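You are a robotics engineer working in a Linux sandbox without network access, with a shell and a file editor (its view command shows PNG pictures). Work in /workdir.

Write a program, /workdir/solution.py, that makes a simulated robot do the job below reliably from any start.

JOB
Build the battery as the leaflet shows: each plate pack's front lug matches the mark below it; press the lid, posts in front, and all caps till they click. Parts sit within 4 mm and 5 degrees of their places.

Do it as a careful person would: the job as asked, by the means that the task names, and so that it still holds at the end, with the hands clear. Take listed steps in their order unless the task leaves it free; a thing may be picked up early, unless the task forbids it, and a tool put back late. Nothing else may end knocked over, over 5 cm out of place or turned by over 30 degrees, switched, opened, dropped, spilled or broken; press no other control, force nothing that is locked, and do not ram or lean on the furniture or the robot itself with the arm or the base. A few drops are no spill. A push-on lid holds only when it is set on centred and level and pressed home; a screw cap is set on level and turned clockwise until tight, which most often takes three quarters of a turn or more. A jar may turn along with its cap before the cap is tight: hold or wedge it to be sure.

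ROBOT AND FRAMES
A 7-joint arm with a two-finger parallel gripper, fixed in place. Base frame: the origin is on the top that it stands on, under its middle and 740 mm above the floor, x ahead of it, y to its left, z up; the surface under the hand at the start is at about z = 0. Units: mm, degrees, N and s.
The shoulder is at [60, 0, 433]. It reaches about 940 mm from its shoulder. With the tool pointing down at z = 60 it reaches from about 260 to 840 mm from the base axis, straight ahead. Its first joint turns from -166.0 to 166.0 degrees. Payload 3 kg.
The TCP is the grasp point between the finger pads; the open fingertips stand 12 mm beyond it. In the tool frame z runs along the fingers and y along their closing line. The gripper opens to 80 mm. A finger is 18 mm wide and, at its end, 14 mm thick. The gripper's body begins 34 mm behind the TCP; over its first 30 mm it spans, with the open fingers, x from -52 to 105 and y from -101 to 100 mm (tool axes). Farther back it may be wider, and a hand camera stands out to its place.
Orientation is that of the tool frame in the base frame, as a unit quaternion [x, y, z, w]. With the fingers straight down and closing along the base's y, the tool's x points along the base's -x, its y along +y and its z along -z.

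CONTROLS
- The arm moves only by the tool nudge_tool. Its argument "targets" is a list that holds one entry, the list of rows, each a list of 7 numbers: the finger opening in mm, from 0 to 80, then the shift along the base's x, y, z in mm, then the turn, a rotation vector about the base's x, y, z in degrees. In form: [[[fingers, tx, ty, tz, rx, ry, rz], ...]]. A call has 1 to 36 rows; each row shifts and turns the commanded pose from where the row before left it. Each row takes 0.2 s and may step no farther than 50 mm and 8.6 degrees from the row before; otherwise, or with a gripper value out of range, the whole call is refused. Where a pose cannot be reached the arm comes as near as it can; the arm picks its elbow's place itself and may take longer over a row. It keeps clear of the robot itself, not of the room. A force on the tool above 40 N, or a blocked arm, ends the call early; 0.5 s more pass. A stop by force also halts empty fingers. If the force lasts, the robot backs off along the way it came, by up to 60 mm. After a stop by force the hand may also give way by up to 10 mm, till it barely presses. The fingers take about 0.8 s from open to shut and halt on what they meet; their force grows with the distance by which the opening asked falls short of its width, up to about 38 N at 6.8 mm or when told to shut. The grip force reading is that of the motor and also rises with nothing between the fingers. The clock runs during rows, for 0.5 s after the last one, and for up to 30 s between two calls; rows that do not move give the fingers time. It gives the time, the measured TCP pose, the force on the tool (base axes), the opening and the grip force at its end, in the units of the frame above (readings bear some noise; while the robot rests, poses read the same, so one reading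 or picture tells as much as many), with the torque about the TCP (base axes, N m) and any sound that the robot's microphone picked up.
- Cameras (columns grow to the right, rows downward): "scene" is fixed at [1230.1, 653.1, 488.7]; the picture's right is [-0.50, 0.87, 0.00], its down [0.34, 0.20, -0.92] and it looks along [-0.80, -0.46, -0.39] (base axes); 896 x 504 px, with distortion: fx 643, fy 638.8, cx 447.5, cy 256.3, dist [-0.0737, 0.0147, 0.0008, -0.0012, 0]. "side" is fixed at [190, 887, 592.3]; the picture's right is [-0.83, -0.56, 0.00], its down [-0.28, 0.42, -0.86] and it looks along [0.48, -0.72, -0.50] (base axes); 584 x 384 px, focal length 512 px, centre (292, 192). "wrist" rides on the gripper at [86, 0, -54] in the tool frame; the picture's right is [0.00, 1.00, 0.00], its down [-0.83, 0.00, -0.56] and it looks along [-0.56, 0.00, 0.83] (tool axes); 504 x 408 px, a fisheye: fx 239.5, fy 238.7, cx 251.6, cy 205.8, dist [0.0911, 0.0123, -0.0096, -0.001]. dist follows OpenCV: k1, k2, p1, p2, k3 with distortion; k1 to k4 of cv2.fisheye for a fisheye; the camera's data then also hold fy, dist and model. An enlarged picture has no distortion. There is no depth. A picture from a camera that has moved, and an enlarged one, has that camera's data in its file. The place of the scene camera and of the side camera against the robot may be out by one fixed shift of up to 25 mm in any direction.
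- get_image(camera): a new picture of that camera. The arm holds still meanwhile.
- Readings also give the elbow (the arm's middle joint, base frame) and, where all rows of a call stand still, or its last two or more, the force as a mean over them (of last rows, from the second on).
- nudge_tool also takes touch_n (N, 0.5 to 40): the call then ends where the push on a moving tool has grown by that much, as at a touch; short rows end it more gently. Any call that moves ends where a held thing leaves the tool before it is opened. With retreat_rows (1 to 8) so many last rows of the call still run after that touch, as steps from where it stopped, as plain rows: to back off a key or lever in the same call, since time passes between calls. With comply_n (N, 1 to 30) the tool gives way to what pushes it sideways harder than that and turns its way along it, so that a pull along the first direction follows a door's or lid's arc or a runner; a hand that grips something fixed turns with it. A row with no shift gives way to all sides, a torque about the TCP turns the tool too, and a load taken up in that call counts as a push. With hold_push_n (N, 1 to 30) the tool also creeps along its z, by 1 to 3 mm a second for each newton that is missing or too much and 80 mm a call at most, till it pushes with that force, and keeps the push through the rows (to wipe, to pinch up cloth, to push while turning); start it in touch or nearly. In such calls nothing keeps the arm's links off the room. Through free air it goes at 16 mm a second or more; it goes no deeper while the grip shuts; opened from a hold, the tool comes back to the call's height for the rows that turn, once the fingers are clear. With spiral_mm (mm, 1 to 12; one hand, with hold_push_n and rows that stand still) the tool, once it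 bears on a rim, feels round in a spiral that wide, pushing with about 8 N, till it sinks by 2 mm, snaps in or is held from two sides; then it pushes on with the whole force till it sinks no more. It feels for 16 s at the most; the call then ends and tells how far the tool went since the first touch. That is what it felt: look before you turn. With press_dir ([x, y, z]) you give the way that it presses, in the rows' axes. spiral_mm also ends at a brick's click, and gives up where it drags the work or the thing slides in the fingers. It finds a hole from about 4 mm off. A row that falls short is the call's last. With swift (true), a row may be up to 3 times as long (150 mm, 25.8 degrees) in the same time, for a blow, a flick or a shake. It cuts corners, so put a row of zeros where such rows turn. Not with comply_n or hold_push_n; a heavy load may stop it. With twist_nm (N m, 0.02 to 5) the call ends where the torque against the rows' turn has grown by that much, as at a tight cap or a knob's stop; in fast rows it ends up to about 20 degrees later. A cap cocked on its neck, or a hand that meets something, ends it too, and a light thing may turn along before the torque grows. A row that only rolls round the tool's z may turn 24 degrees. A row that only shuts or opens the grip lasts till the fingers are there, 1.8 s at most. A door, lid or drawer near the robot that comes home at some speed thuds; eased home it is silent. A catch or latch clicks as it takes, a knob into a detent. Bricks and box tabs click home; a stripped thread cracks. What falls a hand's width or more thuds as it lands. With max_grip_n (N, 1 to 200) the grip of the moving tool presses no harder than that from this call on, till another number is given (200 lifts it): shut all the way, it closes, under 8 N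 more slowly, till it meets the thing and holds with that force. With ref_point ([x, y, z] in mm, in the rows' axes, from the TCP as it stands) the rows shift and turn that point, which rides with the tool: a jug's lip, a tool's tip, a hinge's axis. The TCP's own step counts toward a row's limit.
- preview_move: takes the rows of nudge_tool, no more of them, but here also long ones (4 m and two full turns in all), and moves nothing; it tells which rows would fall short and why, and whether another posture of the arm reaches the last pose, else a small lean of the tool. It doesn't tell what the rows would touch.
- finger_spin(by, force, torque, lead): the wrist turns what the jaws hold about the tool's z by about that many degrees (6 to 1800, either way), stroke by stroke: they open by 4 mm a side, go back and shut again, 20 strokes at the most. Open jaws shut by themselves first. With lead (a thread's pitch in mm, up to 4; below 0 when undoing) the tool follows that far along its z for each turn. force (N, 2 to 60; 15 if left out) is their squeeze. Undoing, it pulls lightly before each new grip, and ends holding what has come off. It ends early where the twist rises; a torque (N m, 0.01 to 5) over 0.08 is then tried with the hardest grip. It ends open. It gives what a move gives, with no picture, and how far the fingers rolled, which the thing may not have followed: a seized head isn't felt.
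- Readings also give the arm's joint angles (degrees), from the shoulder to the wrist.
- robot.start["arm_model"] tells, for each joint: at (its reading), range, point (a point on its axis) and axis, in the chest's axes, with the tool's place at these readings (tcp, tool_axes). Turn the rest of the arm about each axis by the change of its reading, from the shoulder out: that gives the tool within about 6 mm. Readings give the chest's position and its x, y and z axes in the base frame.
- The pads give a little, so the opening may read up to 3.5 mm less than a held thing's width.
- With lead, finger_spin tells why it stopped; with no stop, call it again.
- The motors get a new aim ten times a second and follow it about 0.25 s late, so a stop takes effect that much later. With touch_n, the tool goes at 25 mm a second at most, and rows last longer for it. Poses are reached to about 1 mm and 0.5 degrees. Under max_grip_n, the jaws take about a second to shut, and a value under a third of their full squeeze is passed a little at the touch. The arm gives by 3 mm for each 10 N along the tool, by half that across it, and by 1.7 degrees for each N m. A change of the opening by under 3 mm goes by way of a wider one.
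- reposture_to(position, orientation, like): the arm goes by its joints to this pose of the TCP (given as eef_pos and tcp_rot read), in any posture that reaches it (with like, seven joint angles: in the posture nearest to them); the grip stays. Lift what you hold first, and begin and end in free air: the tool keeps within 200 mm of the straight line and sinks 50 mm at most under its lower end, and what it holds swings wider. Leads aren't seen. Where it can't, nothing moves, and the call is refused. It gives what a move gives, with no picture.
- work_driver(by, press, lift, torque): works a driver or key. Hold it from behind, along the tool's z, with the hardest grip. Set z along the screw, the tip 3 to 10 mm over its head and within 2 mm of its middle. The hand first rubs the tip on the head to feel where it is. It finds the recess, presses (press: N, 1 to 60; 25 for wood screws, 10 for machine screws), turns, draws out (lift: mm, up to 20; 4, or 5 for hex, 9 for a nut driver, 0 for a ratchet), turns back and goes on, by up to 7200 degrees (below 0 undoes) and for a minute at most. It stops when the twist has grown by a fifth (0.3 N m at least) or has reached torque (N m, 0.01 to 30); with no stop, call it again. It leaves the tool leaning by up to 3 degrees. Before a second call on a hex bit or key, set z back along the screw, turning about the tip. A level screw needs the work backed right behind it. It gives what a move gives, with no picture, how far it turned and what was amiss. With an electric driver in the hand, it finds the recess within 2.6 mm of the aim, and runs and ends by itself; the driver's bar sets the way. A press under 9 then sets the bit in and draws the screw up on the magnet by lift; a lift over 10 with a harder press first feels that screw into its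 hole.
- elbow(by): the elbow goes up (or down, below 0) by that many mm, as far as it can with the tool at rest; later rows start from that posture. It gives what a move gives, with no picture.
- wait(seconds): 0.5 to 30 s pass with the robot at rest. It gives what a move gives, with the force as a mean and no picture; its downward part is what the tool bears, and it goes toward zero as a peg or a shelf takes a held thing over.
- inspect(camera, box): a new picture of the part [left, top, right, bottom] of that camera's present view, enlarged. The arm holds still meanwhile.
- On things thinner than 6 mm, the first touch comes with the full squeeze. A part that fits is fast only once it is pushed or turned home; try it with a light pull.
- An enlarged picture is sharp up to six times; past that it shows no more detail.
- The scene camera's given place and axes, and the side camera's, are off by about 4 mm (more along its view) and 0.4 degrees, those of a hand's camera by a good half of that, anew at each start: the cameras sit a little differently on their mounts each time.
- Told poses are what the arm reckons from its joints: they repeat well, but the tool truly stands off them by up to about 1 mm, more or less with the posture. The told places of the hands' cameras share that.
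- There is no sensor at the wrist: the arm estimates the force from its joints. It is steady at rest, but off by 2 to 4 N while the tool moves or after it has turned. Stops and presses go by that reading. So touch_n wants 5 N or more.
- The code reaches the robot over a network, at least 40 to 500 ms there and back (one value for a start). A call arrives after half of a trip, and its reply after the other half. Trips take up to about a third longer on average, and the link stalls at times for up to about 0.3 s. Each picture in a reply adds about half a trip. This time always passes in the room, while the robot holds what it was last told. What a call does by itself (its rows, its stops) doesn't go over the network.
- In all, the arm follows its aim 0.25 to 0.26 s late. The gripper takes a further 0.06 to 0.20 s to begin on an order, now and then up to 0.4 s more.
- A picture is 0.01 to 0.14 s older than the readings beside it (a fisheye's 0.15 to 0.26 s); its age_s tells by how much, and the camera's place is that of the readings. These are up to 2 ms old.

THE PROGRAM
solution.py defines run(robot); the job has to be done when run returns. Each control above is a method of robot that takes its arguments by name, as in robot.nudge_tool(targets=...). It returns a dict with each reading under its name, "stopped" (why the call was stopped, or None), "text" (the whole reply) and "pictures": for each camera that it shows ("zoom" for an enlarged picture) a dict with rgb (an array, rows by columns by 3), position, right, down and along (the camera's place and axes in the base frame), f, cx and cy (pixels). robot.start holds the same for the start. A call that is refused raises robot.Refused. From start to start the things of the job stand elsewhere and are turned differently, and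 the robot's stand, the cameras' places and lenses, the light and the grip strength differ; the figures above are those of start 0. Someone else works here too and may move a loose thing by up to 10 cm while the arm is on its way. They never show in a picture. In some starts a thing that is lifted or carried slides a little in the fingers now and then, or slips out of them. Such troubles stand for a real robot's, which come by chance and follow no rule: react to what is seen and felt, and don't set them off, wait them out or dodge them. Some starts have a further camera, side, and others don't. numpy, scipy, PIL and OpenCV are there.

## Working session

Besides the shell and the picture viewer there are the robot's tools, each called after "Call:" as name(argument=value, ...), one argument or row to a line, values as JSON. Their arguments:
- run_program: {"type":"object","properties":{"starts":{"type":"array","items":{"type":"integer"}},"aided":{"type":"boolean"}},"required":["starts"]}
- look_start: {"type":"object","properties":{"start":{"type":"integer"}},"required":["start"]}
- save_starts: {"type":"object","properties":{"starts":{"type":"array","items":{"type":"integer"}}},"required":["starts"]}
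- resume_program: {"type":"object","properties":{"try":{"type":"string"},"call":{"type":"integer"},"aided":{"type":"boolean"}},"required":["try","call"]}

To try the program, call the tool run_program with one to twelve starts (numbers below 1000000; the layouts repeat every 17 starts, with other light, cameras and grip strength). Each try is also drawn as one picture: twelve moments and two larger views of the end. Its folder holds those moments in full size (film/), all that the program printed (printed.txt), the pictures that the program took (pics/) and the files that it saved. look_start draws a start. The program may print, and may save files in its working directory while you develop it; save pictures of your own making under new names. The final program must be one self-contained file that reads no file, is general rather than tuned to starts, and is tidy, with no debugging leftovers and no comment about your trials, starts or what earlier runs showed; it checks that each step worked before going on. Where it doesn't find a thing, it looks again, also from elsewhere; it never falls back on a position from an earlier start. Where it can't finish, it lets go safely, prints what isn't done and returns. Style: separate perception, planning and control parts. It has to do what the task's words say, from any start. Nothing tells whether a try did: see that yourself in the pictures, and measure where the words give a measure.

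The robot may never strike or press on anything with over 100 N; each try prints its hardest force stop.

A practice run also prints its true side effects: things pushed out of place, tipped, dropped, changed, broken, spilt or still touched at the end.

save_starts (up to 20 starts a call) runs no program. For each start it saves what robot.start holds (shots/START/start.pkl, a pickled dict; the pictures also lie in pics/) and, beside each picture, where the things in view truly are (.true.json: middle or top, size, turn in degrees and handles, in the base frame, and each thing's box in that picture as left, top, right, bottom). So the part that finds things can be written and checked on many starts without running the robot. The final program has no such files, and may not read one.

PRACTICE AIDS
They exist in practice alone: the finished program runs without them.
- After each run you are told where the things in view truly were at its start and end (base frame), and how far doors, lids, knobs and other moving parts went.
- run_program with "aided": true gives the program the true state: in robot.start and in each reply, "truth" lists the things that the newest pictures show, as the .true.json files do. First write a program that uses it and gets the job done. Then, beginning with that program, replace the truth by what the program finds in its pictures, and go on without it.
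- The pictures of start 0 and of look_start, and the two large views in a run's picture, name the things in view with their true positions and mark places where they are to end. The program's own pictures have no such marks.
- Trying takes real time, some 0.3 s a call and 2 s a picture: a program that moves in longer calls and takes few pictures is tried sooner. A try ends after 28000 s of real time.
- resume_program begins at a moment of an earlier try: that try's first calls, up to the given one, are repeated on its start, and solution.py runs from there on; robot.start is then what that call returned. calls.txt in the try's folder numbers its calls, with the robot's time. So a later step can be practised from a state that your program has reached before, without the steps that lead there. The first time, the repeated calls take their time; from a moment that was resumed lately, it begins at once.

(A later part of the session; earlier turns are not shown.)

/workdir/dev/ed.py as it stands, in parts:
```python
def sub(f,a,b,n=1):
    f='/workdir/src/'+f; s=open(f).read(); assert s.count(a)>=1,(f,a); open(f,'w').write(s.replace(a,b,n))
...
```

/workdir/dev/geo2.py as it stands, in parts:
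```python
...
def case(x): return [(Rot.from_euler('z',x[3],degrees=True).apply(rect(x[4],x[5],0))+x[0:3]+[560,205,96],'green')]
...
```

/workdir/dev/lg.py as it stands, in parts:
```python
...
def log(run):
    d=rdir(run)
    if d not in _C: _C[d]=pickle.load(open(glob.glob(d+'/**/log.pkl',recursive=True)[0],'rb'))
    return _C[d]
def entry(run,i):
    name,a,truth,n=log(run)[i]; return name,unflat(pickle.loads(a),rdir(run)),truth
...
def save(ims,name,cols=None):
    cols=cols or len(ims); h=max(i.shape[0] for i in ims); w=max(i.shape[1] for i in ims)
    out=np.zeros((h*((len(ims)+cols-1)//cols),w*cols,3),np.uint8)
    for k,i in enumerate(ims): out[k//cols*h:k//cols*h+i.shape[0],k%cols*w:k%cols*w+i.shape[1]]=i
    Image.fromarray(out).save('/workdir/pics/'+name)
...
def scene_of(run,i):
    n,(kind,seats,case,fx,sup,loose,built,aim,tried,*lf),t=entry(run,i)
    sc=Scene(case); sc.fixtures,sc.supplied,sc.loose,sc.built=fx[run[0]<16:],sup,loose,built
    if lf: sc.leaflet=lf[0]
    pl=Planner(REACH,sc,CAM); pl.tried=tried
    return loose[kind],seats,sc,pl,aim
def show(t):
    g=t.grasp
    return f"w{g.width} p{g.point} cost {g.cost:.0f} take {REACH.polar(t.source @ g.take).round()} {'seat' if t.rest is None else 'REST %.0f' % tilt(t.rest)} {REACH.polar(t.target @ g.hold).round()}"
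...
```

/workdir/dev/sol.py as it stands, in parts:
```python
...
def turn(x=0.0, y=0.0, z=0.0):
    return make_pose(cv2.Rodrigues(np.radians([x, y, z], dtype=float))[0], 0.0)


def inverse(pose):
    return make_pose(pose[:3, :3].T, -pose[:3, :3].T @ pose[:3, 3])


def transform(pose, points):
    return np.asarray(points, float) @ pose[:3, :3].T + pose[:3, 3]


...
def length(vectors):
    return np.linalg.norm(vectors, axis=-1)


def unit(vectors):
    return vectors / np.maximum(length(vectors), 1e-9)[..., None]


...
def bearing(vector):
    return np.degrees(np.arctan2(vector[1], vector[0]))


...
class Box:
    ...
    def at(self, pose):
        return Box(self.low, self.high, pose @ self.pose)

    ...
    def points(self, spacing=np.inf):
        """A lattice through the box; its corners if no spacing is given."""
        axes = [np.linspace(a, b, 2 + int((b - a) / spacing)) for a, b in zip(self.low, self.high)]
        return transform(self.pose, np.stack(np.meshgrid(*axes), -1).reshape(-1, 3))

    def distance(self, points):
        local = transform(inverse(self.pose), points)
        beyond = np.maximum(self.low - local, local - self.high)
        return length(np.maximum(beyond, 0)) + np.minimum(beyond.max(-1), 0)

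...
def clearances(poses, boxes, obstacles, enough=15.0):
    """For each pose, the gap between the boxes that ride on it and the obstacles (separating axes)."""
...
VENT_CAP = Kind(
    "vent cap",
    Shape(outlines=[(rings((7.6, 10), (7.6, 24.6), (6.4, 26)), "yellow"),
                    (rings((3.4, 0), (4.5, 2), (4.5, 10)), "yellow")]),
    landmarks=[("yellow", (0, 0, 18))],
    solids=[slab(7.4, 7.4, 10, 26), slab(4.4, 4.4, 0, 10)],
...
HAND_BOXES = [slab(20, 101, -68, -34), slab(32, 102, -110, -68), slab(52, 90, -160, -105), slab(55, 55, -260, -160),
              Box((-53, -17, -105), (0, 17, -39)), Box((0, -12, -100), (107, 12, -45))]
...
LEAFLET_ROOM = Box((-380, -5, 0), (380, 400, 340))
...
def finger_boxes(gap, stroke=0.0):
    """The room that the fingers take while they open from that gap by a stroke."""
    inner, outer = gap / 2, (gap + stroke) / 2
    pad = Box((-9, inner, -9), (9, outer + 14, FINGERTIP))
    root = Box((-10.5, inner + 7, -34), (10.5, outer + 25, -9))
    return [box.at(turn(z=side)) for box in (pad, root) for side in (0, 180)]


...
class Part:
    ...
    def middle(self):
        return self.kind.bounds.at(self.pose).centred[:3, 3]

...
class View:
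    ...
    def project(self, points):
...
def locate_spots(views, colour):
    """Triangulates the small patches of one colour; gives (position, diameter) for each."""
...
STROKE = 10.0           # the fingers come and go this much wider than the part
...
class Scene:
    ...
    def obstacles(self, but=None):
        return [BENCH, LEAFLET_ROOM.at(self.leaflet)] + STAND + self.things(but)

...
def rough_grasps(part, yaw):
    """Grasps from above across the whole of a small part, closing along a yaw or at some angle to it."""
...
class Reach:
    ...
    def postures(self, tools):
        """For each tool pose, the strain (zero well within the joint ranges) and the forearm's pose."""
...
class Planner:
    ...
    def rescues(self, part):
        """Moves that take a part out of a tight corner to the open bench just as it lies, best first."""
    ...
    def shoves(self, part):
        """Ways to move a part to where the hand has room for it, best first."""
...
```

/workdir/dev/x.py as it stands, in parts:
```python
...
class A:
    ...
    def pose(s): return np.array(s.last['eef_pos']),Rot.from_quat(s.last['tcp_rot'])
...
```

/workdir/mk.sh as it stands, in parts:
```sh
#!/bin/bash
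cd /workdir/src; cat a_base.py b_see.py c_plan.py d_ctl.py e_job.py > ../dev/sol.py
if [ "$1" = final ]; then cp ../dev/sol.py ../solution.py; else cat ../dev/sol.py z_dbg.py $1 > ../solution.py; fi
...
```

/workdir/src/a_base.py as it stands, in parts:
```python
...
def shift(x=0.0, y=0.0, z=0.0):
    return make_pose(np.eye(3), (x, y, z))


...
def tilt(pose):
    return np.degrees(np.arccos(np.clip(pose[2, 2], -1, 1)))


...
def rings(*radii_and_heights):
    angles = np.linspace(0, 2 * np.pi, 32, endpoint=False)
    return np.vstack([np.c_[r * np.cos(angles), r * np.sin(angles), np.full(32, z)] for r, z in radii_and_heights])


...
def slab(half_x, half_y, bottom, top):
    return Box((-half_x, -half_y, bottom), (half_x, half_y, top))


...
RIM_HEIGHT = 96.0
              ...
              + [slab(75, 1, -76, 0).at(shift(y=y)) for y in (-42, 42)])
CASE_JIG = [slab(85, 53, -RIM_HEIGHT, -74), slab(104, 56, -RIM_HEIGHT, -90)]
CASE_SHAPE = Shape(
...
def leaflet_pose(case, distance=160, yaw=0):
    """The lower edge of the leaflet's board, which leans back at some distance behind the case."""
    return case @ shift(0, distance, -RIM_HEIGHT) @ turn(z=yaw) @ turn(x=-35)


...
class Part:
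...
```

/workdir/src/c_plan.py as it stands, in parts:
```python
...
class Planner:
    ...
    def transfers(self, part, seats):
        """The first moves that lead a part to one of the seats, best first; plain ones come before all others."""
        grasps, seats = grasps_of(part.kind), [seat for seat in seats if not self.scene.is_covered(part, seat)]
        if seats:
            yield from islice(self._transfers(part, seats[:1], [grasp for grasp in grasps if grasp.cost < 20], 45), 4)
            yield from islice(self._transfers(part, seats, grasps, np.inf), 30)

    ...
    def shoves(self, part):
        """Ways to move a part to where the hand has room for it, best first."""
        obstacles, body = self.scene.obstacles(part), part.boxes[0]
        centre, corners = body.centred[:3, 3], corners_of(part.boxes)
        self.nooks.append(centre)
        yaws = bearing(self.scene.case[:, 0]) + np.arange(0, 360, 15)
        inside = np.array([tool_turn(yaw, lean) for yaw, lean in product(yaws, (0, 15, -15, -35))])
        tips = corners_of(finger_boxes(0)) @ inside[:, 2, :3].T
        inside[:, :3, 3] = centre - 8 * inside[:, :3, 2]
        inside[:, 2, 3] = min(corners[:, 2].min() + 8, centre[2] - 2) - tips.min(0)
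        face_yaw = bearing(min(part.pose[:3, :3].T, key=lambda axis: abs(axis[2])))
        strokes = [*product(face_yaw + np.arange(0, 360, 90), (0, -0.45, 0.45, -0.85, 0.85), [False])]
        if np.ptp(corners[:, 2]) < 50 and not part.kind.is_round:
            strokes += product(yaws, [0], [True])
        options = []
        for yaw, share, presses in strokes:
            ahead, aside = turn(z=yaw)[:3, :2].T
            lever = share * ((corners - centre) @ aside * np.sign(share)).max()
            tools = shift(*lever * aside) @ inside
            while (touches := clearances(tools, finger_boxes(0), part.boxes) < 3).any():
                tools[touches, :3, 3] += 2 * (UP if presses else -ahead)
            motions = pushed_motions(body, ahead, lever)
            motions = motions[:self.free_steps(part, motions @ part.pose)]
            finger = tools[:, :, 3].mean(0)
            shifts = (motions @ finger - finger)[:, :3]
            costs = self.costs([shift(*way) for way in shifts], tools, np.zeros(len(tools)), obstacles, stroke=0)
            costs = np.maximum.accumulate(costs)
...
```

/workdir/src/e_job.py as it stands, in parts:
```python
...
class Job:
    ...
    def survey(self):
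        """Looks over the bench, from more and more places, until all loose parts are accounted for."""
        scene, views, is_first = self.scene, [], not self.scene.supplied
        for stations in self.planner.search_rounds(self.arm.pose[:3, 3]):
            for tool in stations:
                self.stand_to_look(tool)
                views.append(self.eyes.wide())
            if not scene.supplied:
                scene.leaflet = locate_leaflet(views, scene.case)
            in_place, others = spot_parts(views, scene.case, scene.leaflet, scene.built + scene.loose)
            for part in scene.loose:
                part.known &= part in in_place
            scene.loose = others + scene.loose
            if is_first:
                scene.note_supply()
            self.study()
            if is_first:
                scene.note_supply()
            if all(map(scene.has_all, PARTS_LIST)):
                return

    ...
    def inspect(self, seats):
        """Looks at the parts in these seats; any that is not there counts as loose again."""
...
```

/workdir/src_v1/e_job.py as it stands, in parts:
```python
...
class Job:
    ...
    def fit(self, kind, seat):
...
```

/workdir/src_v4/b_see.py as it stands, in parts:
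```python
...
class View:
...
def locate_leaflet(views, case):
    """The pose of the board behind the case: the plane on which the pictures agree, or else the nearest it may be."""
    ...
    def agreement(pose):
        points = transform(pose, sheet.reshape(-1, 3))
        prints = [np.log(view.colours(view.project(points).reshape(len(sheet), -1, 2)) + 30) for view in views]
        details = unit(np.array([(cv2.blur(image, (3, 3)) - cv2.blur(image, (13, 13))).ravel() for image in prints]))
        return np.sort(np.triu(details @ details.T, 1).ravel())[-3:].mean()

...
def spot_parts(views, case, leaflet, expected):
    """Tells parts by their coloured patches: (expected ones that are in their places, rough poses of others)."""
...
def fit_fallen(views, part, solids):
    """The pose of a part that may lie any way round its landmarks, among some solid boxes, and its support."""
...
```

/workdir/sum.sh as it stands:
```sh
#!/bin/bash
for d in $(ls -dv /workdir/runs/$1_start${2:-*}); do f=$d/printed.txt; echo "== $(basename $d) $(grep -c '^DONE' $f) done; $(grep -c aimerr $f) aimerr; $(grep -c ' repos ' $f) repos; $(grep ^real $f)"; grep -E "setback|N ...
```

```bash
cd /workdir && W=150 H=200 ./sum.sh 031 53 | tail -18; for s in 58 62; do echo == $s; grep -v "^  #" runs/031_start$s/printed.txt | tail -16 | cut -c1-170; done
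```

```text
fit_fallen[178] @782 (1.8s) support 1.00 vent cap mid [410.7 377.8 8. ] yaw -53.3 tilt 90.2 | ERR [-0.3 -0.2 1. ] true yaw 36.0 tilt 90
CHOSE[179] (4s) vent cap at [ 149. -172. 8.] tilt 90 to -53 w14.9 p[ 0. 0. 23.] cost 44 take [518. 16. 78. -44. 9.] seat [603. 149. 130. 34. 29.]
DROP vent cap at [ 119. -156. 177.]
setback: dropped
fit_fallen[183] @816 (2.0s) support 0.96 vent cap mid [296.1 536.4 7.7] yaw 118.4 tilt 89.7 | ERR [-0.9 -0.6 -0.3] true yaw 29.0 tilt 90
CHOSE[184] (4s) vent cap at [ 264. -331. 8.] tilt 90 to -61 w14.9 p[ 0. 0. 23.] cost 44 take [594. 16. 51. -35. 28.] seat [603. 149. 130. 34. 29.]
DROP plus post cap at [-58. -5. 177.]
setback: dropped
fit_fallen[199] @874 (2.1s) support 0.19 plus post cap mid [612.3 241.6 122.4] yaw 179.8 tilt 180.0 | ERR [ 8.3 -5.4 -6.6] true yaw -15.0 tilt 0
fit_fallen[201] @891 (2.2s) support 0.09 plus post cap mid [611.3 242.2 122.4] yaw -138.7 tilt 180.0 | ERR [ 7.3 -4.8 -6.6] true yaw -15.0 tilt 0
setback: no plus post cap is in sight and within reach
fit_fallen[204] @924 (1.6s) support 0.19 plus post cap mid [611.8 241.8 122.3] yaw 151.7 tilt 180.0 | ERR [ 7.8 -5.2 -6.7] true yaw -15.0 tilt 0
fit_fallen[206] @941 (1.9s) support 0.09 plus post cap mid [611.9 242.3 122.7] yaw -168.8 tilt 180.0 | ERR [ 7.9 -4.7 -6.3] true yaw -15.0 tilt 0
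setback: no plus post cap is in sight and within reach
fit_fallen[209] @974 (2.0s) support 0.13 plus post cap mid [611.2 241.8 123.1] yaw 155.6 tilt 180.0 | ERR [ 7.2 -5.2 -5.9] true yaw -15.0 tilt 0
fit_fallen[211] @993 (1.7s) support 0.11 plus post cap mid [612. 241.6 124. ] yaw -164.5 tilt 180.0 | ERR [ 8. -5.4 -5. ] true yaw -15.0 tilt 0
setback: no plus post cap is in sight and within reach
Not done, because no plus post cap is in sight and within reach. Still to fit: 1 x plus post cap.
== 58
spot_parts[66] @348 (6.5s) 18 views, 13 of 13 in place, 0 others
setback: no plate pack is in sight and within reach
spot_parts[67] @363 (1.0s) 6 views, 13 of 13 in place, 0 others
spot_parts[68] @373 (2.0s) 11 views, 13 of 13 in place, 0 others
spot_parts[69] @390 (5.2s) 18 views, 13 of 13 in place, 1 others
      plus post cap mid [ 535.1 -209.6   84.6] yaw 0.0 tilt 0.0 | ERR [ 12.1 -99.6  74.6] true yaw 145.0 tilt 0
setback: no plate pack is in sight and within reach
spot_parts[70] @405 (0.7s) 6 views, 13 of 13 in place, 0 others
spot_parts[71] @415 (1.9s) 11 views, 13 of 13 in place, 1 others
      plus post cap mid [ 543.2 -208.    79.2] yaw 0.0 tilt 0.0 | ERR [ 20.2 -98.   69.2] true yaw 145.0 tilt 0
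spot_parts[72] @432 (10.1s) 18 views, 13 of 13 in place, 1 others
      plus post cap mid [ 535.9 -209.7   84.1] yaw 0.0 tilt 0.0 | ERR [ 12.9 -99.7  74.1] true yaw 145.0 tilt 0
setback: no plate pack is in sight and within reach
Not done, because no plate pack is in sight and within reach.  Still to fit: 1 x plate pack, 1 x lid, 6 x vent cap, 1 x plus post cap.
real 833 cpu 193
                                                                                                                                                                          
== 62
      plus post cap mid [  19.6 -461.6   43.3] yaw 0.0 tilt 0.0 | ERR [-310.4   -3.6   33.3] true yaw -21.0 tilt 0
spot_parts[43] @195 (2.3s) 11 views, 13 of 13 in place, 1 others
      plus post cap mid [  19.5 -461.4   43.6] yaw 0.0 tilt 0.0 | ERR [-310.5   -3.4   33.6] true yaw -21.0 tilt 0
spot_parts[44] @210 (8.3s) 18 views, 13 of 13 in place, 1 others
      plus post cap mid [  19.9 -461.    43.9] yaw 0.0 tilt 0.0 | ERR [-310.1   -3.    33.9] true yaw -21.0 tilt 0
setback: no plate pack is in sight and within reach
spot_parts[45] @223 (0.5s) 6 views, 13 of 13 in place, 1 others
      plus post cap mid [  19.2 -461.3   42.9] yaw 0.0 tilt 0.0 | ERR [-310.8   -3.3   32.9] true yaw -21.0 tilt 0
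spot_parts[46] @234 (4.1s) 11 views, 13 of 13 in place, 1 others
      plus post cap mid [  19.9 -460.9   42.9] yaw 0.0 tilt 0.0 | ERR [-310.1   -2.9   32.9] true yaw -21.0 tilt 0
spot_parts[47] @249 (18.8s) 18 views, 13 of 13 in place, 1 others
      plus post cap mid [  20.2 -460.6   43.6] yaw 0.0 tilt 0.0 | ERR [-309.8   -2.6   33.6] true yaw -21.0 tilt 0
setback: no plate pack is in sight and within reach
Not done, because no plate pack is in sight and within reach.  Still to fit: 1 x plate pack, 1 x lid, 6 x vent cap, 1 x plus post cap.
real 381 cpu 40
                                                                                                                                                                          
```

```bash
cd /workdir && sed -n '/^def locate_leaflet/,$p' src/b_see.py | head -150; grep -n "^def \|^class " src/b_see.py
```

```text
def locate_leaflet(views, case):
    """The pose of the board behind the case: the plane on which the pictures agree, or else the nearest it may be."""
    sheet = np.array([[(x, 0, z) for x in range(-150, 151, 3)] for z in range(12, 170, 3)], float)

    def agreement(pose):
        points = transform(pose, sheet.reshape(-1, 3))
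        prints = [np.log(view.colours(view.project(points).reshape(len(sheet), -1, 2)) + 30) for view in views]
        details = unit(np.array([(cv2.blur(image, (3, 3)) - cv2.blur(image, (13, 13))).ravel() for image in prints]))
        return np.sort(np.triu(details @ details.T, 1).ravel())[-3:].mean()

    best = max((leaflet_pose(case, *place) for place in product(range(140, 330, 4), range(-20, 21, 2))), key=agreement)
    return best if agreement(best) > 0.4 else leaflet_pose(case)


# ---- Loose parts -----------------------------------------------------------------------------

def locate_spots(views, colour):
    """Triangulates the small patches of one colour; gives (position, diameter) for each."""
    owners, eyes, rays, widths = [], [], [], []
    for index, view in enumerate(views):
        for hull in view.patches(colour, 5):
            ray, right, below = view.rays(centroid(hull) + np.eye(3, 2, -1))
            area = (cv2.contourArea(hull) + cv2.arcLength(hull, True) / 2) * length(np.cross(right - ray, below - ray))
            owners.append(index)
            eyes.append(view.eye)
            rays.append(ray)
            widths.append(2 * np.sqrt(area / np.pi))
    owners, eyes, rays, widths = map(np.array, (owners, eyes, rays, widths))

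    def meeting(members):
        across = np.eye(3) - rays[members, :, None] * rays[members, None, :]
        return np.linalg.lstsq(across.sum(0), np.einsum("nij,nj->i", across, eyes[members]), rcond=None)[0]

    candidates = []
    for pair in map(list, combinations(range(len(owners)), 2)):
        point = meeting(pair)
        misses, diameters = length(np.cross(point - eyes, rays)), length(point - eyes) * widths
        agree = (misses < 3.0) & (diameters > 8) & (diameters < 34)
        if owners[pair[0]] != owners[pair[1]] and agree[pair].all() and -6 < point[2] < 165:
            candidates.append((misses[agree].mean() / 2 - len(set(owners[agree])), np.flatnonzero(agree)))
    spots, used = [], set()
    for _, members in sorted(candidates, key=lambda candidate: candidate[0]):
        members = [member for member in members if member not in used]
        if len(set(owners[members])) >= 2:
            used.update(members)
            point = meeting(members)
            spots.append((point, np.median(length(point - eyes[members]) * widths[members])))
    return spots


def spot_parts(views, case, leaflet, expected):
    """Tells parts by their coloured patches: (expected ones that are in their places, rough poses of others)."""
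    work_area = Box((-600, -500, -110), (600, 260, 80)).at(case)
    printed = Box((-80, -49, -40), (80, -38, 0)).at(case), LEAFLET_ROOM.grown(3).at(leaflet)
    spots = {colour: {index: (point, size) for index, (point, size) in enumerate(locate_spots(views, colour))
                      if work_area.distance(point) < 0 and all(box.distance(point) > 0 for box in printed)}
             for colour in ("red", "blue", "yellow")}
    in_place = []
    for part in expected:
        misses = {(colour, index): length(point - transform(part.pose, landmark))
                  for colour, landmark in part.kind.landmarks for index, (point, _) in spots[colour].items()}
        shown = {colour for (colour, _), miss in misses.items() if miss < 7}
        if len(shown) == len(part.kind.landmarks) or (part.known and min(misses.values(), default=np.inf) < 4):
            in_place.append(part)
            for (colour, index), miss in misses.items():
                if colour in shown and miss < 13:
                    del spots[colour][index]
    reds, blues, yellows = spots.values()

    def pairs(distance):
        fits = sorted((abs(length(red - blue) - distance), i, j)
                      for (i, (red, _)), (j, (blue, _)) in product(reds.items(), blues.items()))
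        for error, i, j in fits:
            if error < 6 and i in reds and j in blues:
                yield frame_along(reds.pop(i)[0], blues.pop(j)[0])

    others = [(PACK, frame @ turn(z=-90) @ shift(z=-LUG_HEIGHT)) for frame in pairs(2 * LUG_OFFSET)]
    others += [(LID, frame @ shift(0, *-PLUS_POST[1:])) for frame in pairs(length(PLUS_POST - MINUS_POST))]
    others += [(POST_CAP, shift(*point - 10 * UP)) for point, size in reds.values() if size > 14]
    others += [(VENT_CAP, shift(*point - 18 * UP)) for point, size in yellows.values() if size > 11]
    return in_place, [Part(kind, pose, known=False) for kind, pose in others]


def frame_along(start, end):
    """The frame midway between two points, with x from one to the other and y level."""
    x = unit(end - start)
    y = unit(np.cross(UP, x))
    return make_pose(np.column_stack([x, y, np.cross(x, y)]), (start + end) / 2)


def fit_resting(views, part, rise=0):
    """The exact pose of a part of known tilt whose height may be off by a rise, and its support in the newest view."""
    shape, frame = part.kind.shape, shift(*part.landmark)
    shape = Shape(shape.outlines, [], shape.solids)
    spin = 0 if part.kind.is_round and abs(part.pose[2, 2]) > 0.9 else 6
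    pose, _ = refine(views, shape, part.pose, frame, (6, 6, rise, 0, 0, spin), reaches=(40, 20, 10, 5, 3))
    return pose, refine(views[-1:], shape, pose, frame, (0.3, 0.3, 0, 0, 0, 0), reaches=(6, 3))[1]


def support_for(views, shape, pose):
    """The share of a shape's edges that are found when each picture may be slightly out of place."""
    def place(x, view):
        return shift(*x.reshape(-1, 3)[views.index(view)]) @ pose

    return fit_edges(views, shape, place, np.ones(3 * len(views)), reaches=(12, 6, 3))[1]


def with_bore_at_foot(views, pose):
    """The pose of the post cap, turned end for end if need be: seen end on, a dark bore tells its foot."""
    ways = [pose, pose @ shift(z=POST_CAP.bounds.high[2]) @ turn(y=180)]
    facing = np.array([[-unit(view.eye - way[:3, 3]) @ way[:3, 2] for view in views] for way in ways])
    if facing.max() < 0.7:
        return pose
    end, view = facing.max(1).argmax(), views[facing.max(0).argmax()]
    pixels = view.project(transform(ways[end], rings((7.5, 0), (3.5, 0))))
    rim, middle = tint(view.colours(pixels.reshape(2, -1, 2)), "dark")
    return ways[end if np.percentile(middle, 80) - np.median(rim) > 0.16 else 1 - end]


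def fit_fallen(views, part, solids):
    """The pose of a part that may lie any way round its landmarks, among some solid boxes, and its support."""
    kind, frame = part.kind, shift(*part.landmark)
    if kind.is_round:
        ways = [turn(z=yaw) @ turn(y=slope) for slope, count in ((0, 1), (45, 6), (90, 12), (135, 6), (180, 1))
                for yaw in np.arange(count) * 360 / count]
    else:
        ways = [turn(*angle * unit(np.subtract(*part.landmarks))) @ part.pose for angle in range(0, 360, 10)]
    upright = turn(z=bearing(part.pose[:, 0]))
    fits = []
    for way, give, bonus in [(upright, 0, 0.09), (upright @ turn(y=180), 0, 0.04), *product(ways, [10], [0])]:
        guess = part.turned(way)
        if transform(guess, corners_of(kind.solids))[:, 2].min() > -14:
            pose, support = refine(views, kind.shape, guess, frame, (4, 4, 4, give, give, 10), reaches=(24, 12, 6, 3))
            is_buried = clearances(pose[None], [kind.solids[0].grown(-2.5)], solids)[0] < 0
            fits.append((support, bonus - 0.25 * is_buried, pose))
    fits = [(support_for(views, kind.shape, pose), bonus, pose)
            for _, bonus, pose in sorted(fits, key=lambda fit: sum(fit[:2]))[-8:]]
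    support, _, pose = max(fits, key=lambda fit: sum(fit[:2]), default=(0.0, 0, part.pose))
    if kind is POST_CAP:
        pose = with_bore_at_foot(views, pose)
    if kind.is_round:
        pose = Part(kind, pose).turned(turn(z=bearing(pose[:, 2])) @ turn(y=tilt(pose)))
    return pose, support


def fit_held(view, tool, load, pads):
    """The pose in the tool frame of a part that may have slid about the middle of the pads, and its support."""
    kind, frame = load.kind, tool @ shift(*pads)
    skew = max(max(pinch.skews) for pinch in kind.pinches)
    spread = (1.5, 0.5, 2, 0.3, 3, 0.3) if kind.is_round else (3, 0.5, 3, 0.4 + skew / 6, 8, 0.4)
9:def tint(rgb, colour):
21:class View:
89:def neutral_gains(image):
98:def centroid(hull):
103:def overlap(first, second):
110:def edge_probes(view, shape, pose):
138:def find_edges(view, pixels, normals, sort, reach):
169:def fit_edges(views, shape, place, spread, reaches=(24, 12, 6, 3)):
208:def refine(views, shape, pose, frame, spread, **options):
216:def spot_case(view):
238:def calibrate(views, case):
249:def read_marks(views, case):
261:def locate_leaflet(views, case):
277:def locate_spots(views, colour):
311:def spot_parts(views, case, leaflet, expected):
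344:def frame_along(start, end):
351:def fit_resting(views, part, rise=0):
360:def support_for(views, shape, pose):
368:def with_bore_at_foot(views, pose):
380:def fit_fallen(views, part, solids):
406:def fit_held(view, tool, load, pads):
422:def fit_fixture(view, shape, pose):
428:class Eyes:
```

```bash
cd /workdir/dev && cat > t11.py <<'E'
from lg import *
ims=[]
for run,i,p in (((31,58),66,(363,-263,10)),((31,62),44,(-23,-456,46))):
    n,(views,case,leaf,exp),t=entry(run,i)
    print(run,'leaflet',transform(inverse(case),leaf[:3,3]),[x for x in t if 'pack' in x['name'] and length(np.subtract(x['centre'],p))<5])
    for c in ('red','blue'):
        for q,s in locate_spots(views,c):
            if length(q-p)<80: print(c,q,s,'case',transform(inverse(case),q),'leaf',LEAFLET_ROOM.at(leaf).distance(q))
    vs=sorted(views,key=lambda v:length(v.eye-p)+400*(1-unit(p-v.eye)@v.pose[:3,2]))[:4]
    for v in vs:
        c=v.project(np.array([p],float))[0]
        ims.append(cv2.resize(cv2.getRectSubPix(np.clip(v.image,0,255).astype(np.uint8),(130,130),tuple(c)),None,fx=2,fy=2,interpolation=cv2.INTER_CUBIC))
n,(views,part,sol_),t=entry((31,53),199)
for v in views: ims.append(cv2.resize(np.clip(v.image,0,255).astype(np.uint8),(260,260)))
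print(part.landmark)
save(ims,'a1.png',4)
E
python3 t11.py
```

```text
(31, 58) leaflet [ -0. 168. -96.] [{'name': 'plate pack', 'centre': [363.0, -263.0, 10.0], 'size': [20.0, 78.0, 101.0], 'yaw': -155.0, 'tilt': 90, 'foot_top_z': [0.0, 20.0]}]
red [ 332.23 -298.32   13.97] 14.840545482117786 case [ 64.62 179.24 -82.03] leaf -11.678395214190886
blue [ 317.13 -266.22   13.3 ] 17.067374475718864 case [ 97.92 167.   -82.7 ] leaf -4.940647293420895
(31, 62) leaflet [ -0. 184. -96.] [{'name': 'plate pack', 'centre': [-23.0, -456.0, 46.0], 'size': [20.0, 78.0, 101.0], 'yaw': -96.0, 'tilt': 119, 'foot_top_z': [-13.0, 104.0]}]
red [  19.87 -461.     43.85] 19.4482118862767 case [ 49.59 184.27 -52.15] leaf 12.877137565816227
red [ -89.85 -439.74   46.51] 10.399861043884037 case [ 71.26 293.91 -49.49] leaf -77.12282116227756
blue [   1.88 -459.83    9.44] 18.706093542229645 case [ 50.82 202.26 -86.56] leaf -21.545741216412324
[610.96 242.39 123.82]
```

View /workdir/pics/a1.png

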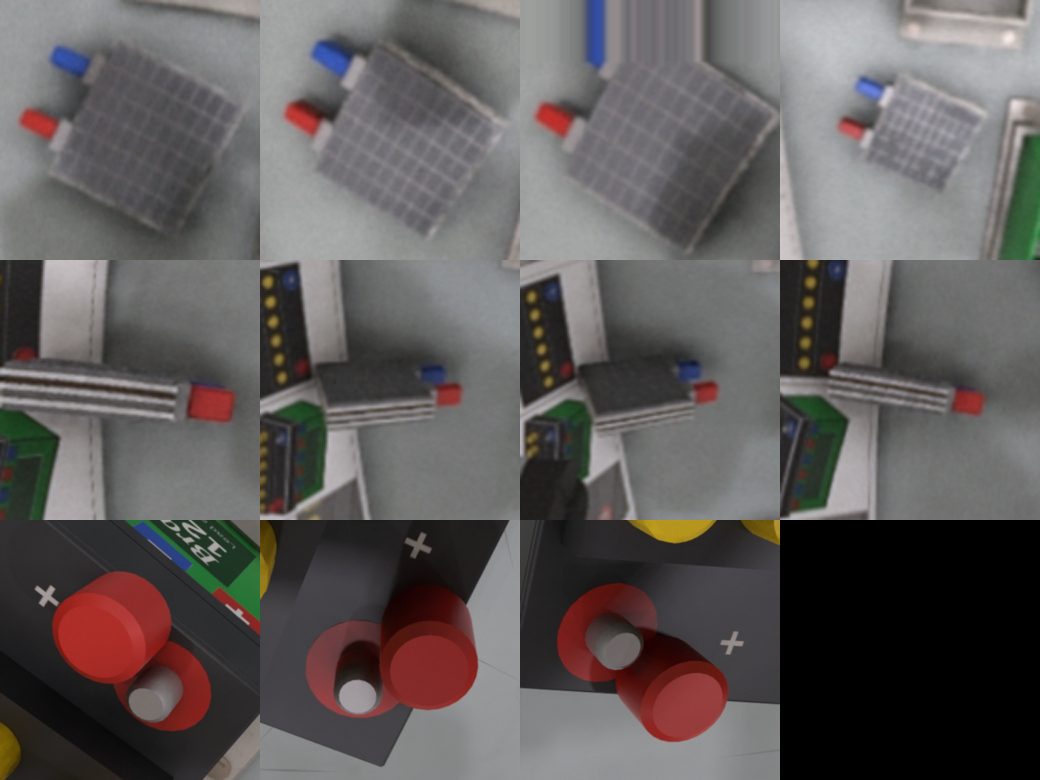

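```bash
cd /workdir/dev && grep -h "^locate_leaflet" ../runs/031_start5[2-6]/printed.txt | cut -c1-100; cat > t11.py <<'E'
from lg import *
ims=[]
for run in ((31,55),(31,57)):
    for i,e in enumerate(log(run)):
        if e[0]=='fit_fallen':
            n,(views,part,sol_),t=entry(run,i)
            if part.kind is VENT_CAP and abs(part.middle[0]-451)<8:
                print(run,i,[x for x in t if 'vent' in x['name'] and x['centre'][2]<10])
                for v in views:
                    im=np.clip(v.image,0,255).astype(np.uint8).copy()
                    for b in sol_[10:12]:
                        c=b.points()
                        for a,bb in combinations(range(8),2):
                            if bin(a^bb).count('1')==1:
                                px=v.project(np.linspace(c[a],c[bb],60))
                                for q in px:
                                    if np.isfinite(q).all() and abs(q).max()<2000: cv2.circle(im,tuple(q.astype(int)),1,(255,0,255),-1)
                    ims.append(cv2.resize(im,(340,340)))
save(ims,'a2.png',3)
E
python3 t11.py
```

```text
locate_leaflet[7] @27 (11.4s) [   1. -248.  -96.   -0.    0.    8.]
locate_leaflet[7] @26 (13.7s) [  -1. -240.  -96.   -0.    0.   -6.]
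locate_leaflet[7] @26 (4.7s) [  -0. -196.  -96.   -0.    0.   -4.]
locate_leaflet[7] @25 (14.8s) [   1. -196.  -96.    0.   -0.    6.]
(31, 55) 75 [{'name': 'vent cap', 'centre': [450.0, 192.0, 8.0], 'size': [15.0, 15.0, 26.0], 'yaw': 165.0, 'tilt': 90, 'foot_top_z': [-3.0, 18.0]}]
(31, 57) 65 [{'name': 'vent cap', 'centre': [452.0, 235.0, 7.0], 'size': [15.0, 15.0, 26.0], 'yaw': -178.0, 'tilt': 90, 'foot_top_z': [-1.0, 16.0]}]
```

View /workdir/pics/a2.png

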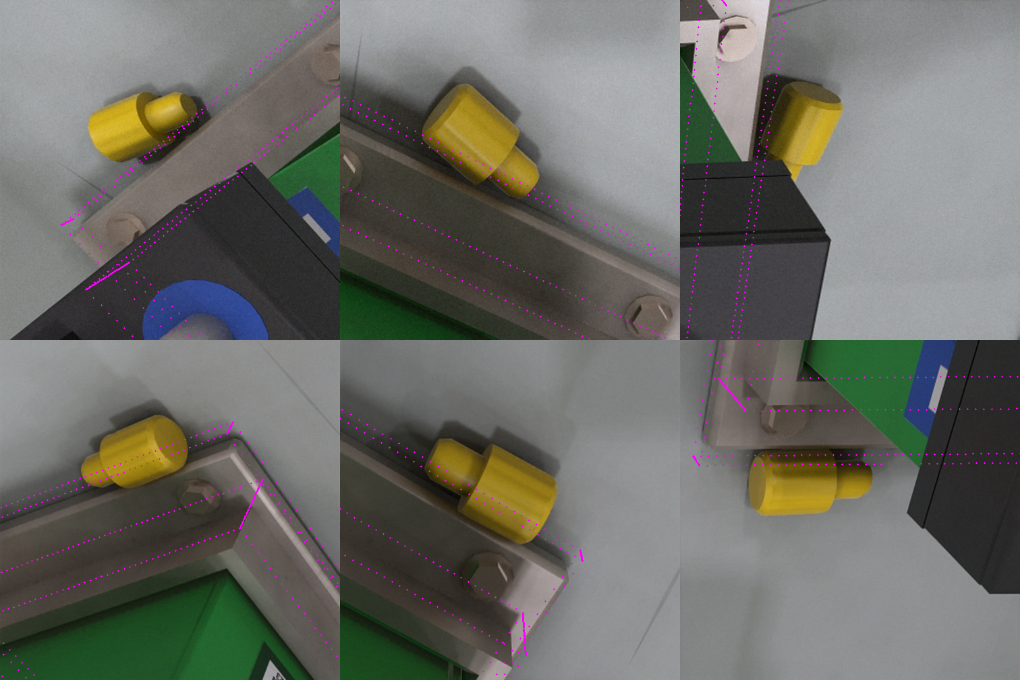

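```bash
cd /workdir/dev && cat > e1.py <<'E'
from ed import *
sub('a_base.py','CASE_JIG = [slab(85, 53, -RIM_HEIGHT, -74), slab(104, 56, -RIM_HEIGHT, -90)]','CASE_JIG = [slab(85, 53, -RIM_HEIGHT, -74), slab(101, 54, -RIM_HEIGHT, -91), slab(97, 42, -RIM_HEIGHT, -88)]')
sub('b_see.py','''def locate_leaflet(views, case):
    """The pose of the board behind the case: the plane on which the pictures agree, or else the nearest it may be."""''','''def locate_leaflet(views, case, assumed):
    """The pose of the board behind the case: the plane on which the pictures agree, or else the assumed one."""''')
sub('b_see.py','''    best = max((leaflet_pose(case, *place) for place in product(range(140, 330, 4), range(-20, 21, 2))), key=agreement)
    return best if agreement(best) > 0.4 else leaflet_pose(case)''','''    if agreement(assumed) > 0.5:
        return assumed
    best = max((leaflet_pose(case, *place) for place in product(range(140, 330, 4), range(-24, 25, 2))), key=agreement)
    return best if agreement(best) > 0.4 else assumed''')
sub('e_job.py','''            if not scene.supplied:
                scene.leaflet = locate_leaflet(views, scene.case)
''','''            scene.leaflet = locate_leaflet(views, scene.case, scene.leaflet)
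''')
sub('b_see.py','''def fit_fallen(views, part, solids):
    """The pose of a part that may lie any way round its landmarks, among some solid boxes, and its support."""''','''def fit_turned(views, part, solids):
    """The pose of a part that may lie any way round its landmarks, among some solid boxes, and its support."""''')
sub('b_see.py','''def fit_held(view''','''def fit_fallen(views, part, solids):
    """As fit_turned, but a cap is also sought close by, since its patch may have merged with a like one."""
    fits = [fit_turned(views, part, solids)]
    if part.kind.is_round and fits[0][1] < 0.75:
        fits += [fit_turned(views, Part(part.kind, shift(*offset) @ part.pose), solids)
                 for offset in rings((9, 3))[::6]]
    return max(fits, key=lambda fit: fit[1])


def fit_held(view''')
E
python3 e1.py; cd ..; ./mk.sh; cd dev; cat > t11.py <<'E'
from lg import *
import time, inspect
src=inspect.getsource(sol.locate_leaflet).replace("    if agreement(assumed) > 0.5:\n        return assumed\n","").replace("return best if","print('assumed',agreement(assumed).round(2),'best',agreement(best).round(2),end=' '); return best if"); exec(src)
for run,i in (((31,58),67),((31,62),45),((31,62),47),((31,53),202)):
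    while log(run)[i][0]!='spot_parts': i+=1
    n,(views,case,leaf,exp),t=entry(run,i); t0=time.time()
    l=locate_leaflet(views,case,leaf); print(run,len(views),transform(inverse(case),leaf[:3,3]),transform(inverse(case),l[:3,3]),round(time.time()-t0),[(p.kind.name,p.middle) for p in spot_parts(views,case,l,exp)[1]])
for run in ((31,52),(31,55),(31,56),(31,60),(31,61)):
    i=[k for k,e in enumerate(log(run)) if e[0]=='spot_parts'][-1]
    n,(views,case,leaf,exp),t=entry(run,i)
    l=locate_leaflet(views[:6],case,leaf); print(run,transform(inverse(case),leaf[:3,3]),transform(inverse(case),l[:3,3]))
for i in (199,201,204):
    n,(views,part,so),t=entry((31,53),i); t0=time.time(); p,s=fit_fallen(views,part,so); print(Part(part.kind,p).middle,tilt(p),s,time.time()-t0)
for run,i in (((31,55),113),((31,57),96)):
    part,seats,sc,pl,aim=scene_of(run,i); sc.fixtures=[b.at(sc.case) for b in CASE_JIG]+sc.fixtures[2:]
    print(run,[show(t) for t in islice(pl.rescues(part),2)],len(pl.shoves(part)))
E
python3 t11.py
```

```text
assumed 0.3 best 0.72 (31, 58) 6 [ -0. 168. -96.] [ -0. 216. -96.] 4 [('plate pack', array([ 324.85, -281.16,  -24.8 ]))]
assumed 0.1 best 0.66 (31, 62) 6 [ -0. 184. -96.] [ -0. 260. -96.] 4 [('plate pack', array([  45.42, -462.26,    6.47]))]
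assumed 0.36 best 0.89 (31, 62) 18 [ -0. 184. -96.] [ -0. 260. -96.] 12 [('plate pack', array([  46.66, -461.85,    7.29]))]
assumed 0.96 best 0.96 (31, 53) 18 [  0. 240. -96.] [  0. 240. -96.] 13 []
assumed 0.76 best 0.76 (31, 52) [  0. 248. -96.] [  0. 248. -96.]
assumed 0.67 best 0.67 (31, 55) [  0. 196. -96.] [  0. 196. -96.]
assumed 0.71 best 0.71 (31, 56) [  0. 196. -96.] [  0. 196. -96.]
assumed 0.7 best 0.71 (31, 60) [  0. 176. -96.] [  0. 176. -96.]
assumed 0.8 best 0.8 (31, 61) [  0. 192. -96.] [  0. 192. -96.]
[603.89 247.4  129.46] 0.0 0.9569377990430622 9.663906335830688
[603.85 247.55 129.47] 0.0 0.9619565217391305 8.970829248428345
[603.66 247.24 129.33] 0.0 0.9609756097560975 9.970549821853638
(31, 55) [] 0
(31, 57) [] 0
```

```bash
cd /workdir/dev; cat > t11.py <<'E'
from lg import *
for run,i in (((31,55),113),((31,57),96)):
    part,seats,sc,pl,aim=scene_of(run,i); sc.fixtures=[b.at(sc.case) for b in CASE_JIG]+sc.fixtures[2:]
    obs=sc.obstacles(part); rows=[]
    for g in rough_grasps(part,bearing(sc.case[:,0])):
        T=part.pose@g.take; L=inverse(sc.case)@T
        f=[clearances(T[None],finger_boxes(g.width,STROKE),[o])[0] for o in obs]; h=[[clearances(T[None],[b],[o])[0] for o in obs] for b in HAND_BOXES] if min(f)>-3 else [[-99]]
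        h=np.array(h); k=np.unravel_index(h.argmin(),h.shape)
        rows.append((min(min(f)-0.4,h.min()-2.5),g.width,round(bearing(L[:,1])),L[:3,2].round(2),L[:3,3].round(),round(min(f),1),int(np.argmin(f)),round(h.min(),1),int(k[0]),int(k[1]),REACH.postures(T[None])[0][0].round()))
    for r in sorted(rows,key=lambda r:-r[0])[:8]: print(*r[1:])
    print()
E
python3 t11.py
```

```text
28 90 [-0.74  0.   -0.67] [112.  13. -80.] 1.5 0 0.2 5 76 inf
28 -90 [-0.41 -0.   -0.91] [108.  13. -79.] 0.6 7 -0.0 5 40 inf
28 -90 [-0.41 -0.   -0.91] [112.  13. -81.] 0.5 0 -0.0 5 40 inf
28 -90 [-0.41 -0.   -0.91] [116.  13. -82.] -1.1 0 -0.0 5 40 inf
28 -90 [-0.41 -0.   -0.91] [111.  13. -83.] -1.3 0 -0.0 5 40 inf
19 0 [ 0. -0. -1.] [111.  21. -80.] -0.0 7 -0.0 1 75 2.0
19 0 [ 0. -0. -1.] [111.  17. -82.] -0.0 6 -0.0 1 75 2.0
19 0 [ 0. -0. -1.] [111.  17. -80.] -0.0 7 -0.0 1 75 2.0

16 0 [ 0.    0.74 -0.67] [108. -36. -81.] -0.0 6 1.7 4 0 1.0
26 -90 [-0.41  0.   -0.91] [110. -29. -82.] -0.7 0 -0.0 5 44 15.0
26 -90 [-0.41  0.   -0.91] [106. -29. -80.] -0.0 7 -0.0 4 4 13.0
26 -90 [-0.28  0.   -0.96] [112. -29. -83.] -0.8 0 -0.0 4 4 3.0
16 180 [ 0.  0. -1.] [108. -37. -81.] -0.0 7 -0.0 1 75 3.0
16 180 [ 0.  0. -1.] [108. -33. -83.] -0.0 7 -0.0 1 75 3.0
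16 180 [ 0.  0. -1.] [108. -33. -81.] -0.0 7 -0.0 1 75 3.0
16 180 [ 0.  0. -1.] [108. -29. -81.] -0.0 7 -0.0 1 75 3.0
```

```bash
cd /workdir/dev; nproc; cat > e1.py <<'E'
from ed import *
sub('c_plan.py','product(yaws, (0, 15, -15, -35))','product(yaws, (0, 15, 23, -15, -35))')
sub('c_plan.py','(0, -0.45, 0.45, -0.85, 0.85)','(0, -0.01, 0.01, -0.35, 0.35, -0.7, 0.7)')
sub('c_plan.py','tools = shift(*lever * aside) @ inside','tools = shift(*(lever + 8 * np.sign(share)) * aside) @ inside')
E
python3 e1.py; cd ..; ./mk.sh; cd dev; cat > t12.py <<'E'
import os; os.environ['OMP_NUM_THREADS']='1'; os.environ['OPENBLAS_NUM_THREADS']='1'
from lg import *
from multiprocessing import Pool
RUNS=[(30,46),(30,49),(27,44),(30,41),(30,47),(27,45)]
def make(seed):
    rng=np.random.default_rng(seed); run=RUNS[[0,0,0,1,2,3,4,5][seed%8]]
    idx=[i for i,e in enumerate(log(run)) if e[0]=='choose' and scene_of(run,i)[0].kind is VENT_CAP][-1]
    part,seats,sc,pl,aim=scene_of(run,idx); sc.fixtures=[b.at(sc.case) for b in CASE_JIG]+sc.fixtures[2:]; pl.tried=[]
    obs=sc.obstacles(part)[1:]; core=[slab(6.5,6.5,10,26),slab(4,4,0,10)]
    while True:
        P=sc.case@shift(rng.uniform(-150,330),rng.uniform(-130,170),-96+7.5)@turn(z=rng.uniform(0,360))@turn(y=90)@shift(z=-13)
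        if clearances(P[None],core,obs)[0]<=0: continue
        d=P[:3,1]*rng.choice([-1,1]); Ps=np.array([shift(*d*k)@P for k in range(0,100)]); ok=clearances(Ps,core,obs)>0
        if ok.all(): continue
        part.pose=Ps[ok.argmin()-1]; return part,seats,sc,pl,aim,run
def job(seed):
    part,seats,sc,pl,aim,run=make(seed); out=[]
    at=lambda: f"{transform(inverse(sc.case),part.middle)[:2].round()}@{bearing((inverse(sc.case)@part.pose)[:,2]):.0f}"
    for k in range(5):
        out.append(at())
        if next(pl.rescues(part),None) or next(pl.transfers(part,seats),None): return seed,run,'ok',out
        s=pl.shoves(part)
        if not s: return seed,run,'FAIL',out+[str(part.middle.round())]
        pl.tried.append(s[0].tool); part.pose=s[0].outcome
    return seed,run,'LOOP',out
if __name__=='__main__':
    seeds=eval(sys.argv[1])
    with Pool(os.cpu_count()) as p: R=p.map(job,seeds,1)
    print(len(R),'direct',sum(r[2]=='ok' and len(r[3])==1 for r in R),'shoved',sum(r[2]=='ok' and len(r[3])>1 for r in R))
    for r in R:
        if r[2]!='ok': print(r[0],r[1],r[2],*r[3])
E
time python3 t12.py 'range(160)'
```

```text
2
Still running in the background as job /tmp/bash_jobs.1000/826162cf26ff (pid 8428).
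```

```bash
cat /tmp/bash_jobs.1000/826162cf26ff/stdout | sed 's/  */ /g; s/\. / /g; s/\.\]/]/g' | cut -c1-150; tail -3 /tmp/bash_jobs.1000/826162cf26ff/stderr
```

```text
2
160 direct 85 shoved 13
2 (30, 46) FAIL [ 35 -98]@99 [ 55 -95]@99 [ 52 -76]@123 [507 281 8]
4 (27, 44) FAIL [306 46]@-9 [286 49]@-9 [256 69]@-57 [ 36 -255 8]
6 (30, 47) FAIL [-24 215]@-132 [704 123 8]
9 (30, 46) FAIL [369 216]@-42 [191 -12 8]
10 (30, 46) FAIL [75 69]@-62 [83 54]@-103 [79 35]@-127 [480 169 8]
13 (30, 41) FAIL [ -9 -62]@-19 [-21 -52]@-60 [ 559 -192 8]
16 (30, 46) LOOP [114 11]@34 [92 44]@35 [84 53]@78 [95 49]@35 [101 38]@-7
23 (27, 45) FAIL [-110 10]@109 [-99 -2]@149 [-84 23]@148 [ 182 -594 8]
24 (30, 46) FAIL [-65 63]@158 [-54 52]@117 [614 153 8]
27 (30, 49) FAIL [ 80 168]@-76 [570 413 8]
28 (27, 44) FAIL [-50 -69]@119 [-59 -54]@78 [ 159 -570 8]
29 (30, 41) FAIL [-43 -67]@142 [-57 -57]@101 [ 588 -214 8]
32 (30, 46) FAIL [ 42 -64]@15 [517 269 8]
34 (30, 46) FAIL [108 2]@-76 [99 15]@-35 [88 2]@-61 [471 202 8]
36 (27, 44) FAIL [45 62]@-176 [ 43 -466 8]
45 (30, 41) FAIL [128 114]@-73 [148 119]@-75 [ 318 -196 8]
46 (30, 47) FAIL [-26 61]@3 [596 234 8]
51 (30, 49) FAIL [-70 -67]@34 [-56 -58]@75 [-67 -51]@23 [424 193 8]
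52 (27, 44) FAIL [64 64]@26 [ 41 -447 8]
54 (30, 47) FAIL [-57 216]@-25 [728 146 8]
59 (30, 49) FAIL [ 23 -69]@58 [ 33 -53]@81 [523 192 8]
60 (27, 44) FAIL [-15 -65]@20 [ 7 -54]@81 [ 158 -504 8]
61 (30, 41) FAIL [90 69]@-118 [81 51]@-118 [ 414 -194 8]
62 (30, 47) FAIL [-18 66]@-27 [ 3 52]@-88 [569 220 8]
65 (30, 46) FAIL [ 23 -63]@-20 [536 268 8]
68 (27, 44) FAIL [129 100]@-118 [155 87]@-116 [ 18 -356 8]
69 (30, 41) FAIL [113 14]@-49 [99 21]@-8 [95 10]@-51 [ 433 -154 8]
77 (30, 41) FAIL [13 63]@-8 [ 454 -250 8]
78 (30, 47) FAIL [ 42 222]@-173 [-17 216]@-176 [-34 214]@144 [710 131 8]
81 (30, 46) FAIL [ 51 -78]@-32 [508 283 8]
83 (30, 49) FAIL [-51 -66]@-134 [-62 -54]@-159 [-50 -43]@-118 [440 202 8]
85 (30, 41) FAIL [-7 68]@-50 [ 464 -268 8]
87 (27, 45) FAIL [ 53 -62]@-166 [ 65 -52]@-125 [ 257 -445 8]
88 (30, 46) FAIL [-20 69]@-112 [-28 50]@-111 [587 155 8]
89 (30, 46) FAIL [111 -13]@64 [ 99 -24]@23 [ 80 -27]@-1 [479 232 8]
91 (30, 49) FAIL [ 52 174]@-65 [542 419 8]
93 (30, 41) FAIL [69 61]@12 [ 415 -209 8]
95 (27, 45) FAIL [131 141]@81 [ 64 -380 8]
98 (30, 46) FAIL [ 38 -69]@126 [521 273 8]
99 (30, 49) FAIL [-109 -47]@-107 [-100 -31]@-131 [-87 -40]@-105 [403 205 8]
101 (30, 41) FAIL [178 42]@-28 [192 69]@-27 [ 323 -129 8]
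103 (27, 45) FAIL [-11 68]@-108 [ 137 -522 8]
107 (30, 49) FAIL [161 43]@-179 [194 59]@-132 [207 74]@-131 [697 319 8]
108 (27, 44) FAIL [ 87 159]@159 [ -54 -424 8]
111 (27, 45) FAIL [-77 -61]@-178 [-59 -57]@-154 [ 262 -569 8]
116 (27, 44) FAIL [-53 186]@-15 [ -81 -563 8]
122 (30, 46) FAIL [-1 61]@12 [-17 45]@74 [577 160 8]
128 (30, 46) FAIL [179 40]@156 [187 58]@158 [168 66]@157 [391 138 8]
129 (30, 46) FAIL [-10 -61]@-13 [-23 -52]@-54 [582 257 8]
130 (30, 46) FAIL [36 62]@164 [51 45]@103 [508 160 8]
131 (30, 49) FAIL [67 68]@-136 [557 313 8]
137 (30, 46) FAIL [155 43]@171 [197 59]@-130 [182 72]@-130 [377 132 8]
141 (30, 41) FAIL [-70 67]@-139 [-85 55]@-116 [ 529 -314 8]
143 (27, 45) LOOP [-70 68]@113 [-90 54]@151 [-97 30]@-171 [-94 11]@-170 [-90 -9]@-169
148 (27, 44) FAIL [109 38]@-94 [108 19]@-118 [ 86 -403 8]
149 (30, 41) FAIL [ 70 -70]@176 [ 507 -116 8]
150 (30, 47) FAIL [84 68]@-96 [109 44]@172 [106 24]@171 [100 41]@-111 [87 16]@-147 [484 185 8]
154 (30, 46) FAIL [-12 64]@28 [-22 52]@69 [-11 46]@26 [571 159 8]
155 (30, 49) FAIL [ 61 171]@130 [550 416 8]
156 (27, 44) FAIL [-41 66]@-24 [-26 59]@-65 [ 46 -536 8]
157 (30, 41) FAIL [ -6 151]@142 [ 406 -326 8]
159 (27, 45) FAIL [ -6 172]@138 [ 33 -517 8]
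real	11m1.702s
user	21m2.027s
sys	0m41.478s
```

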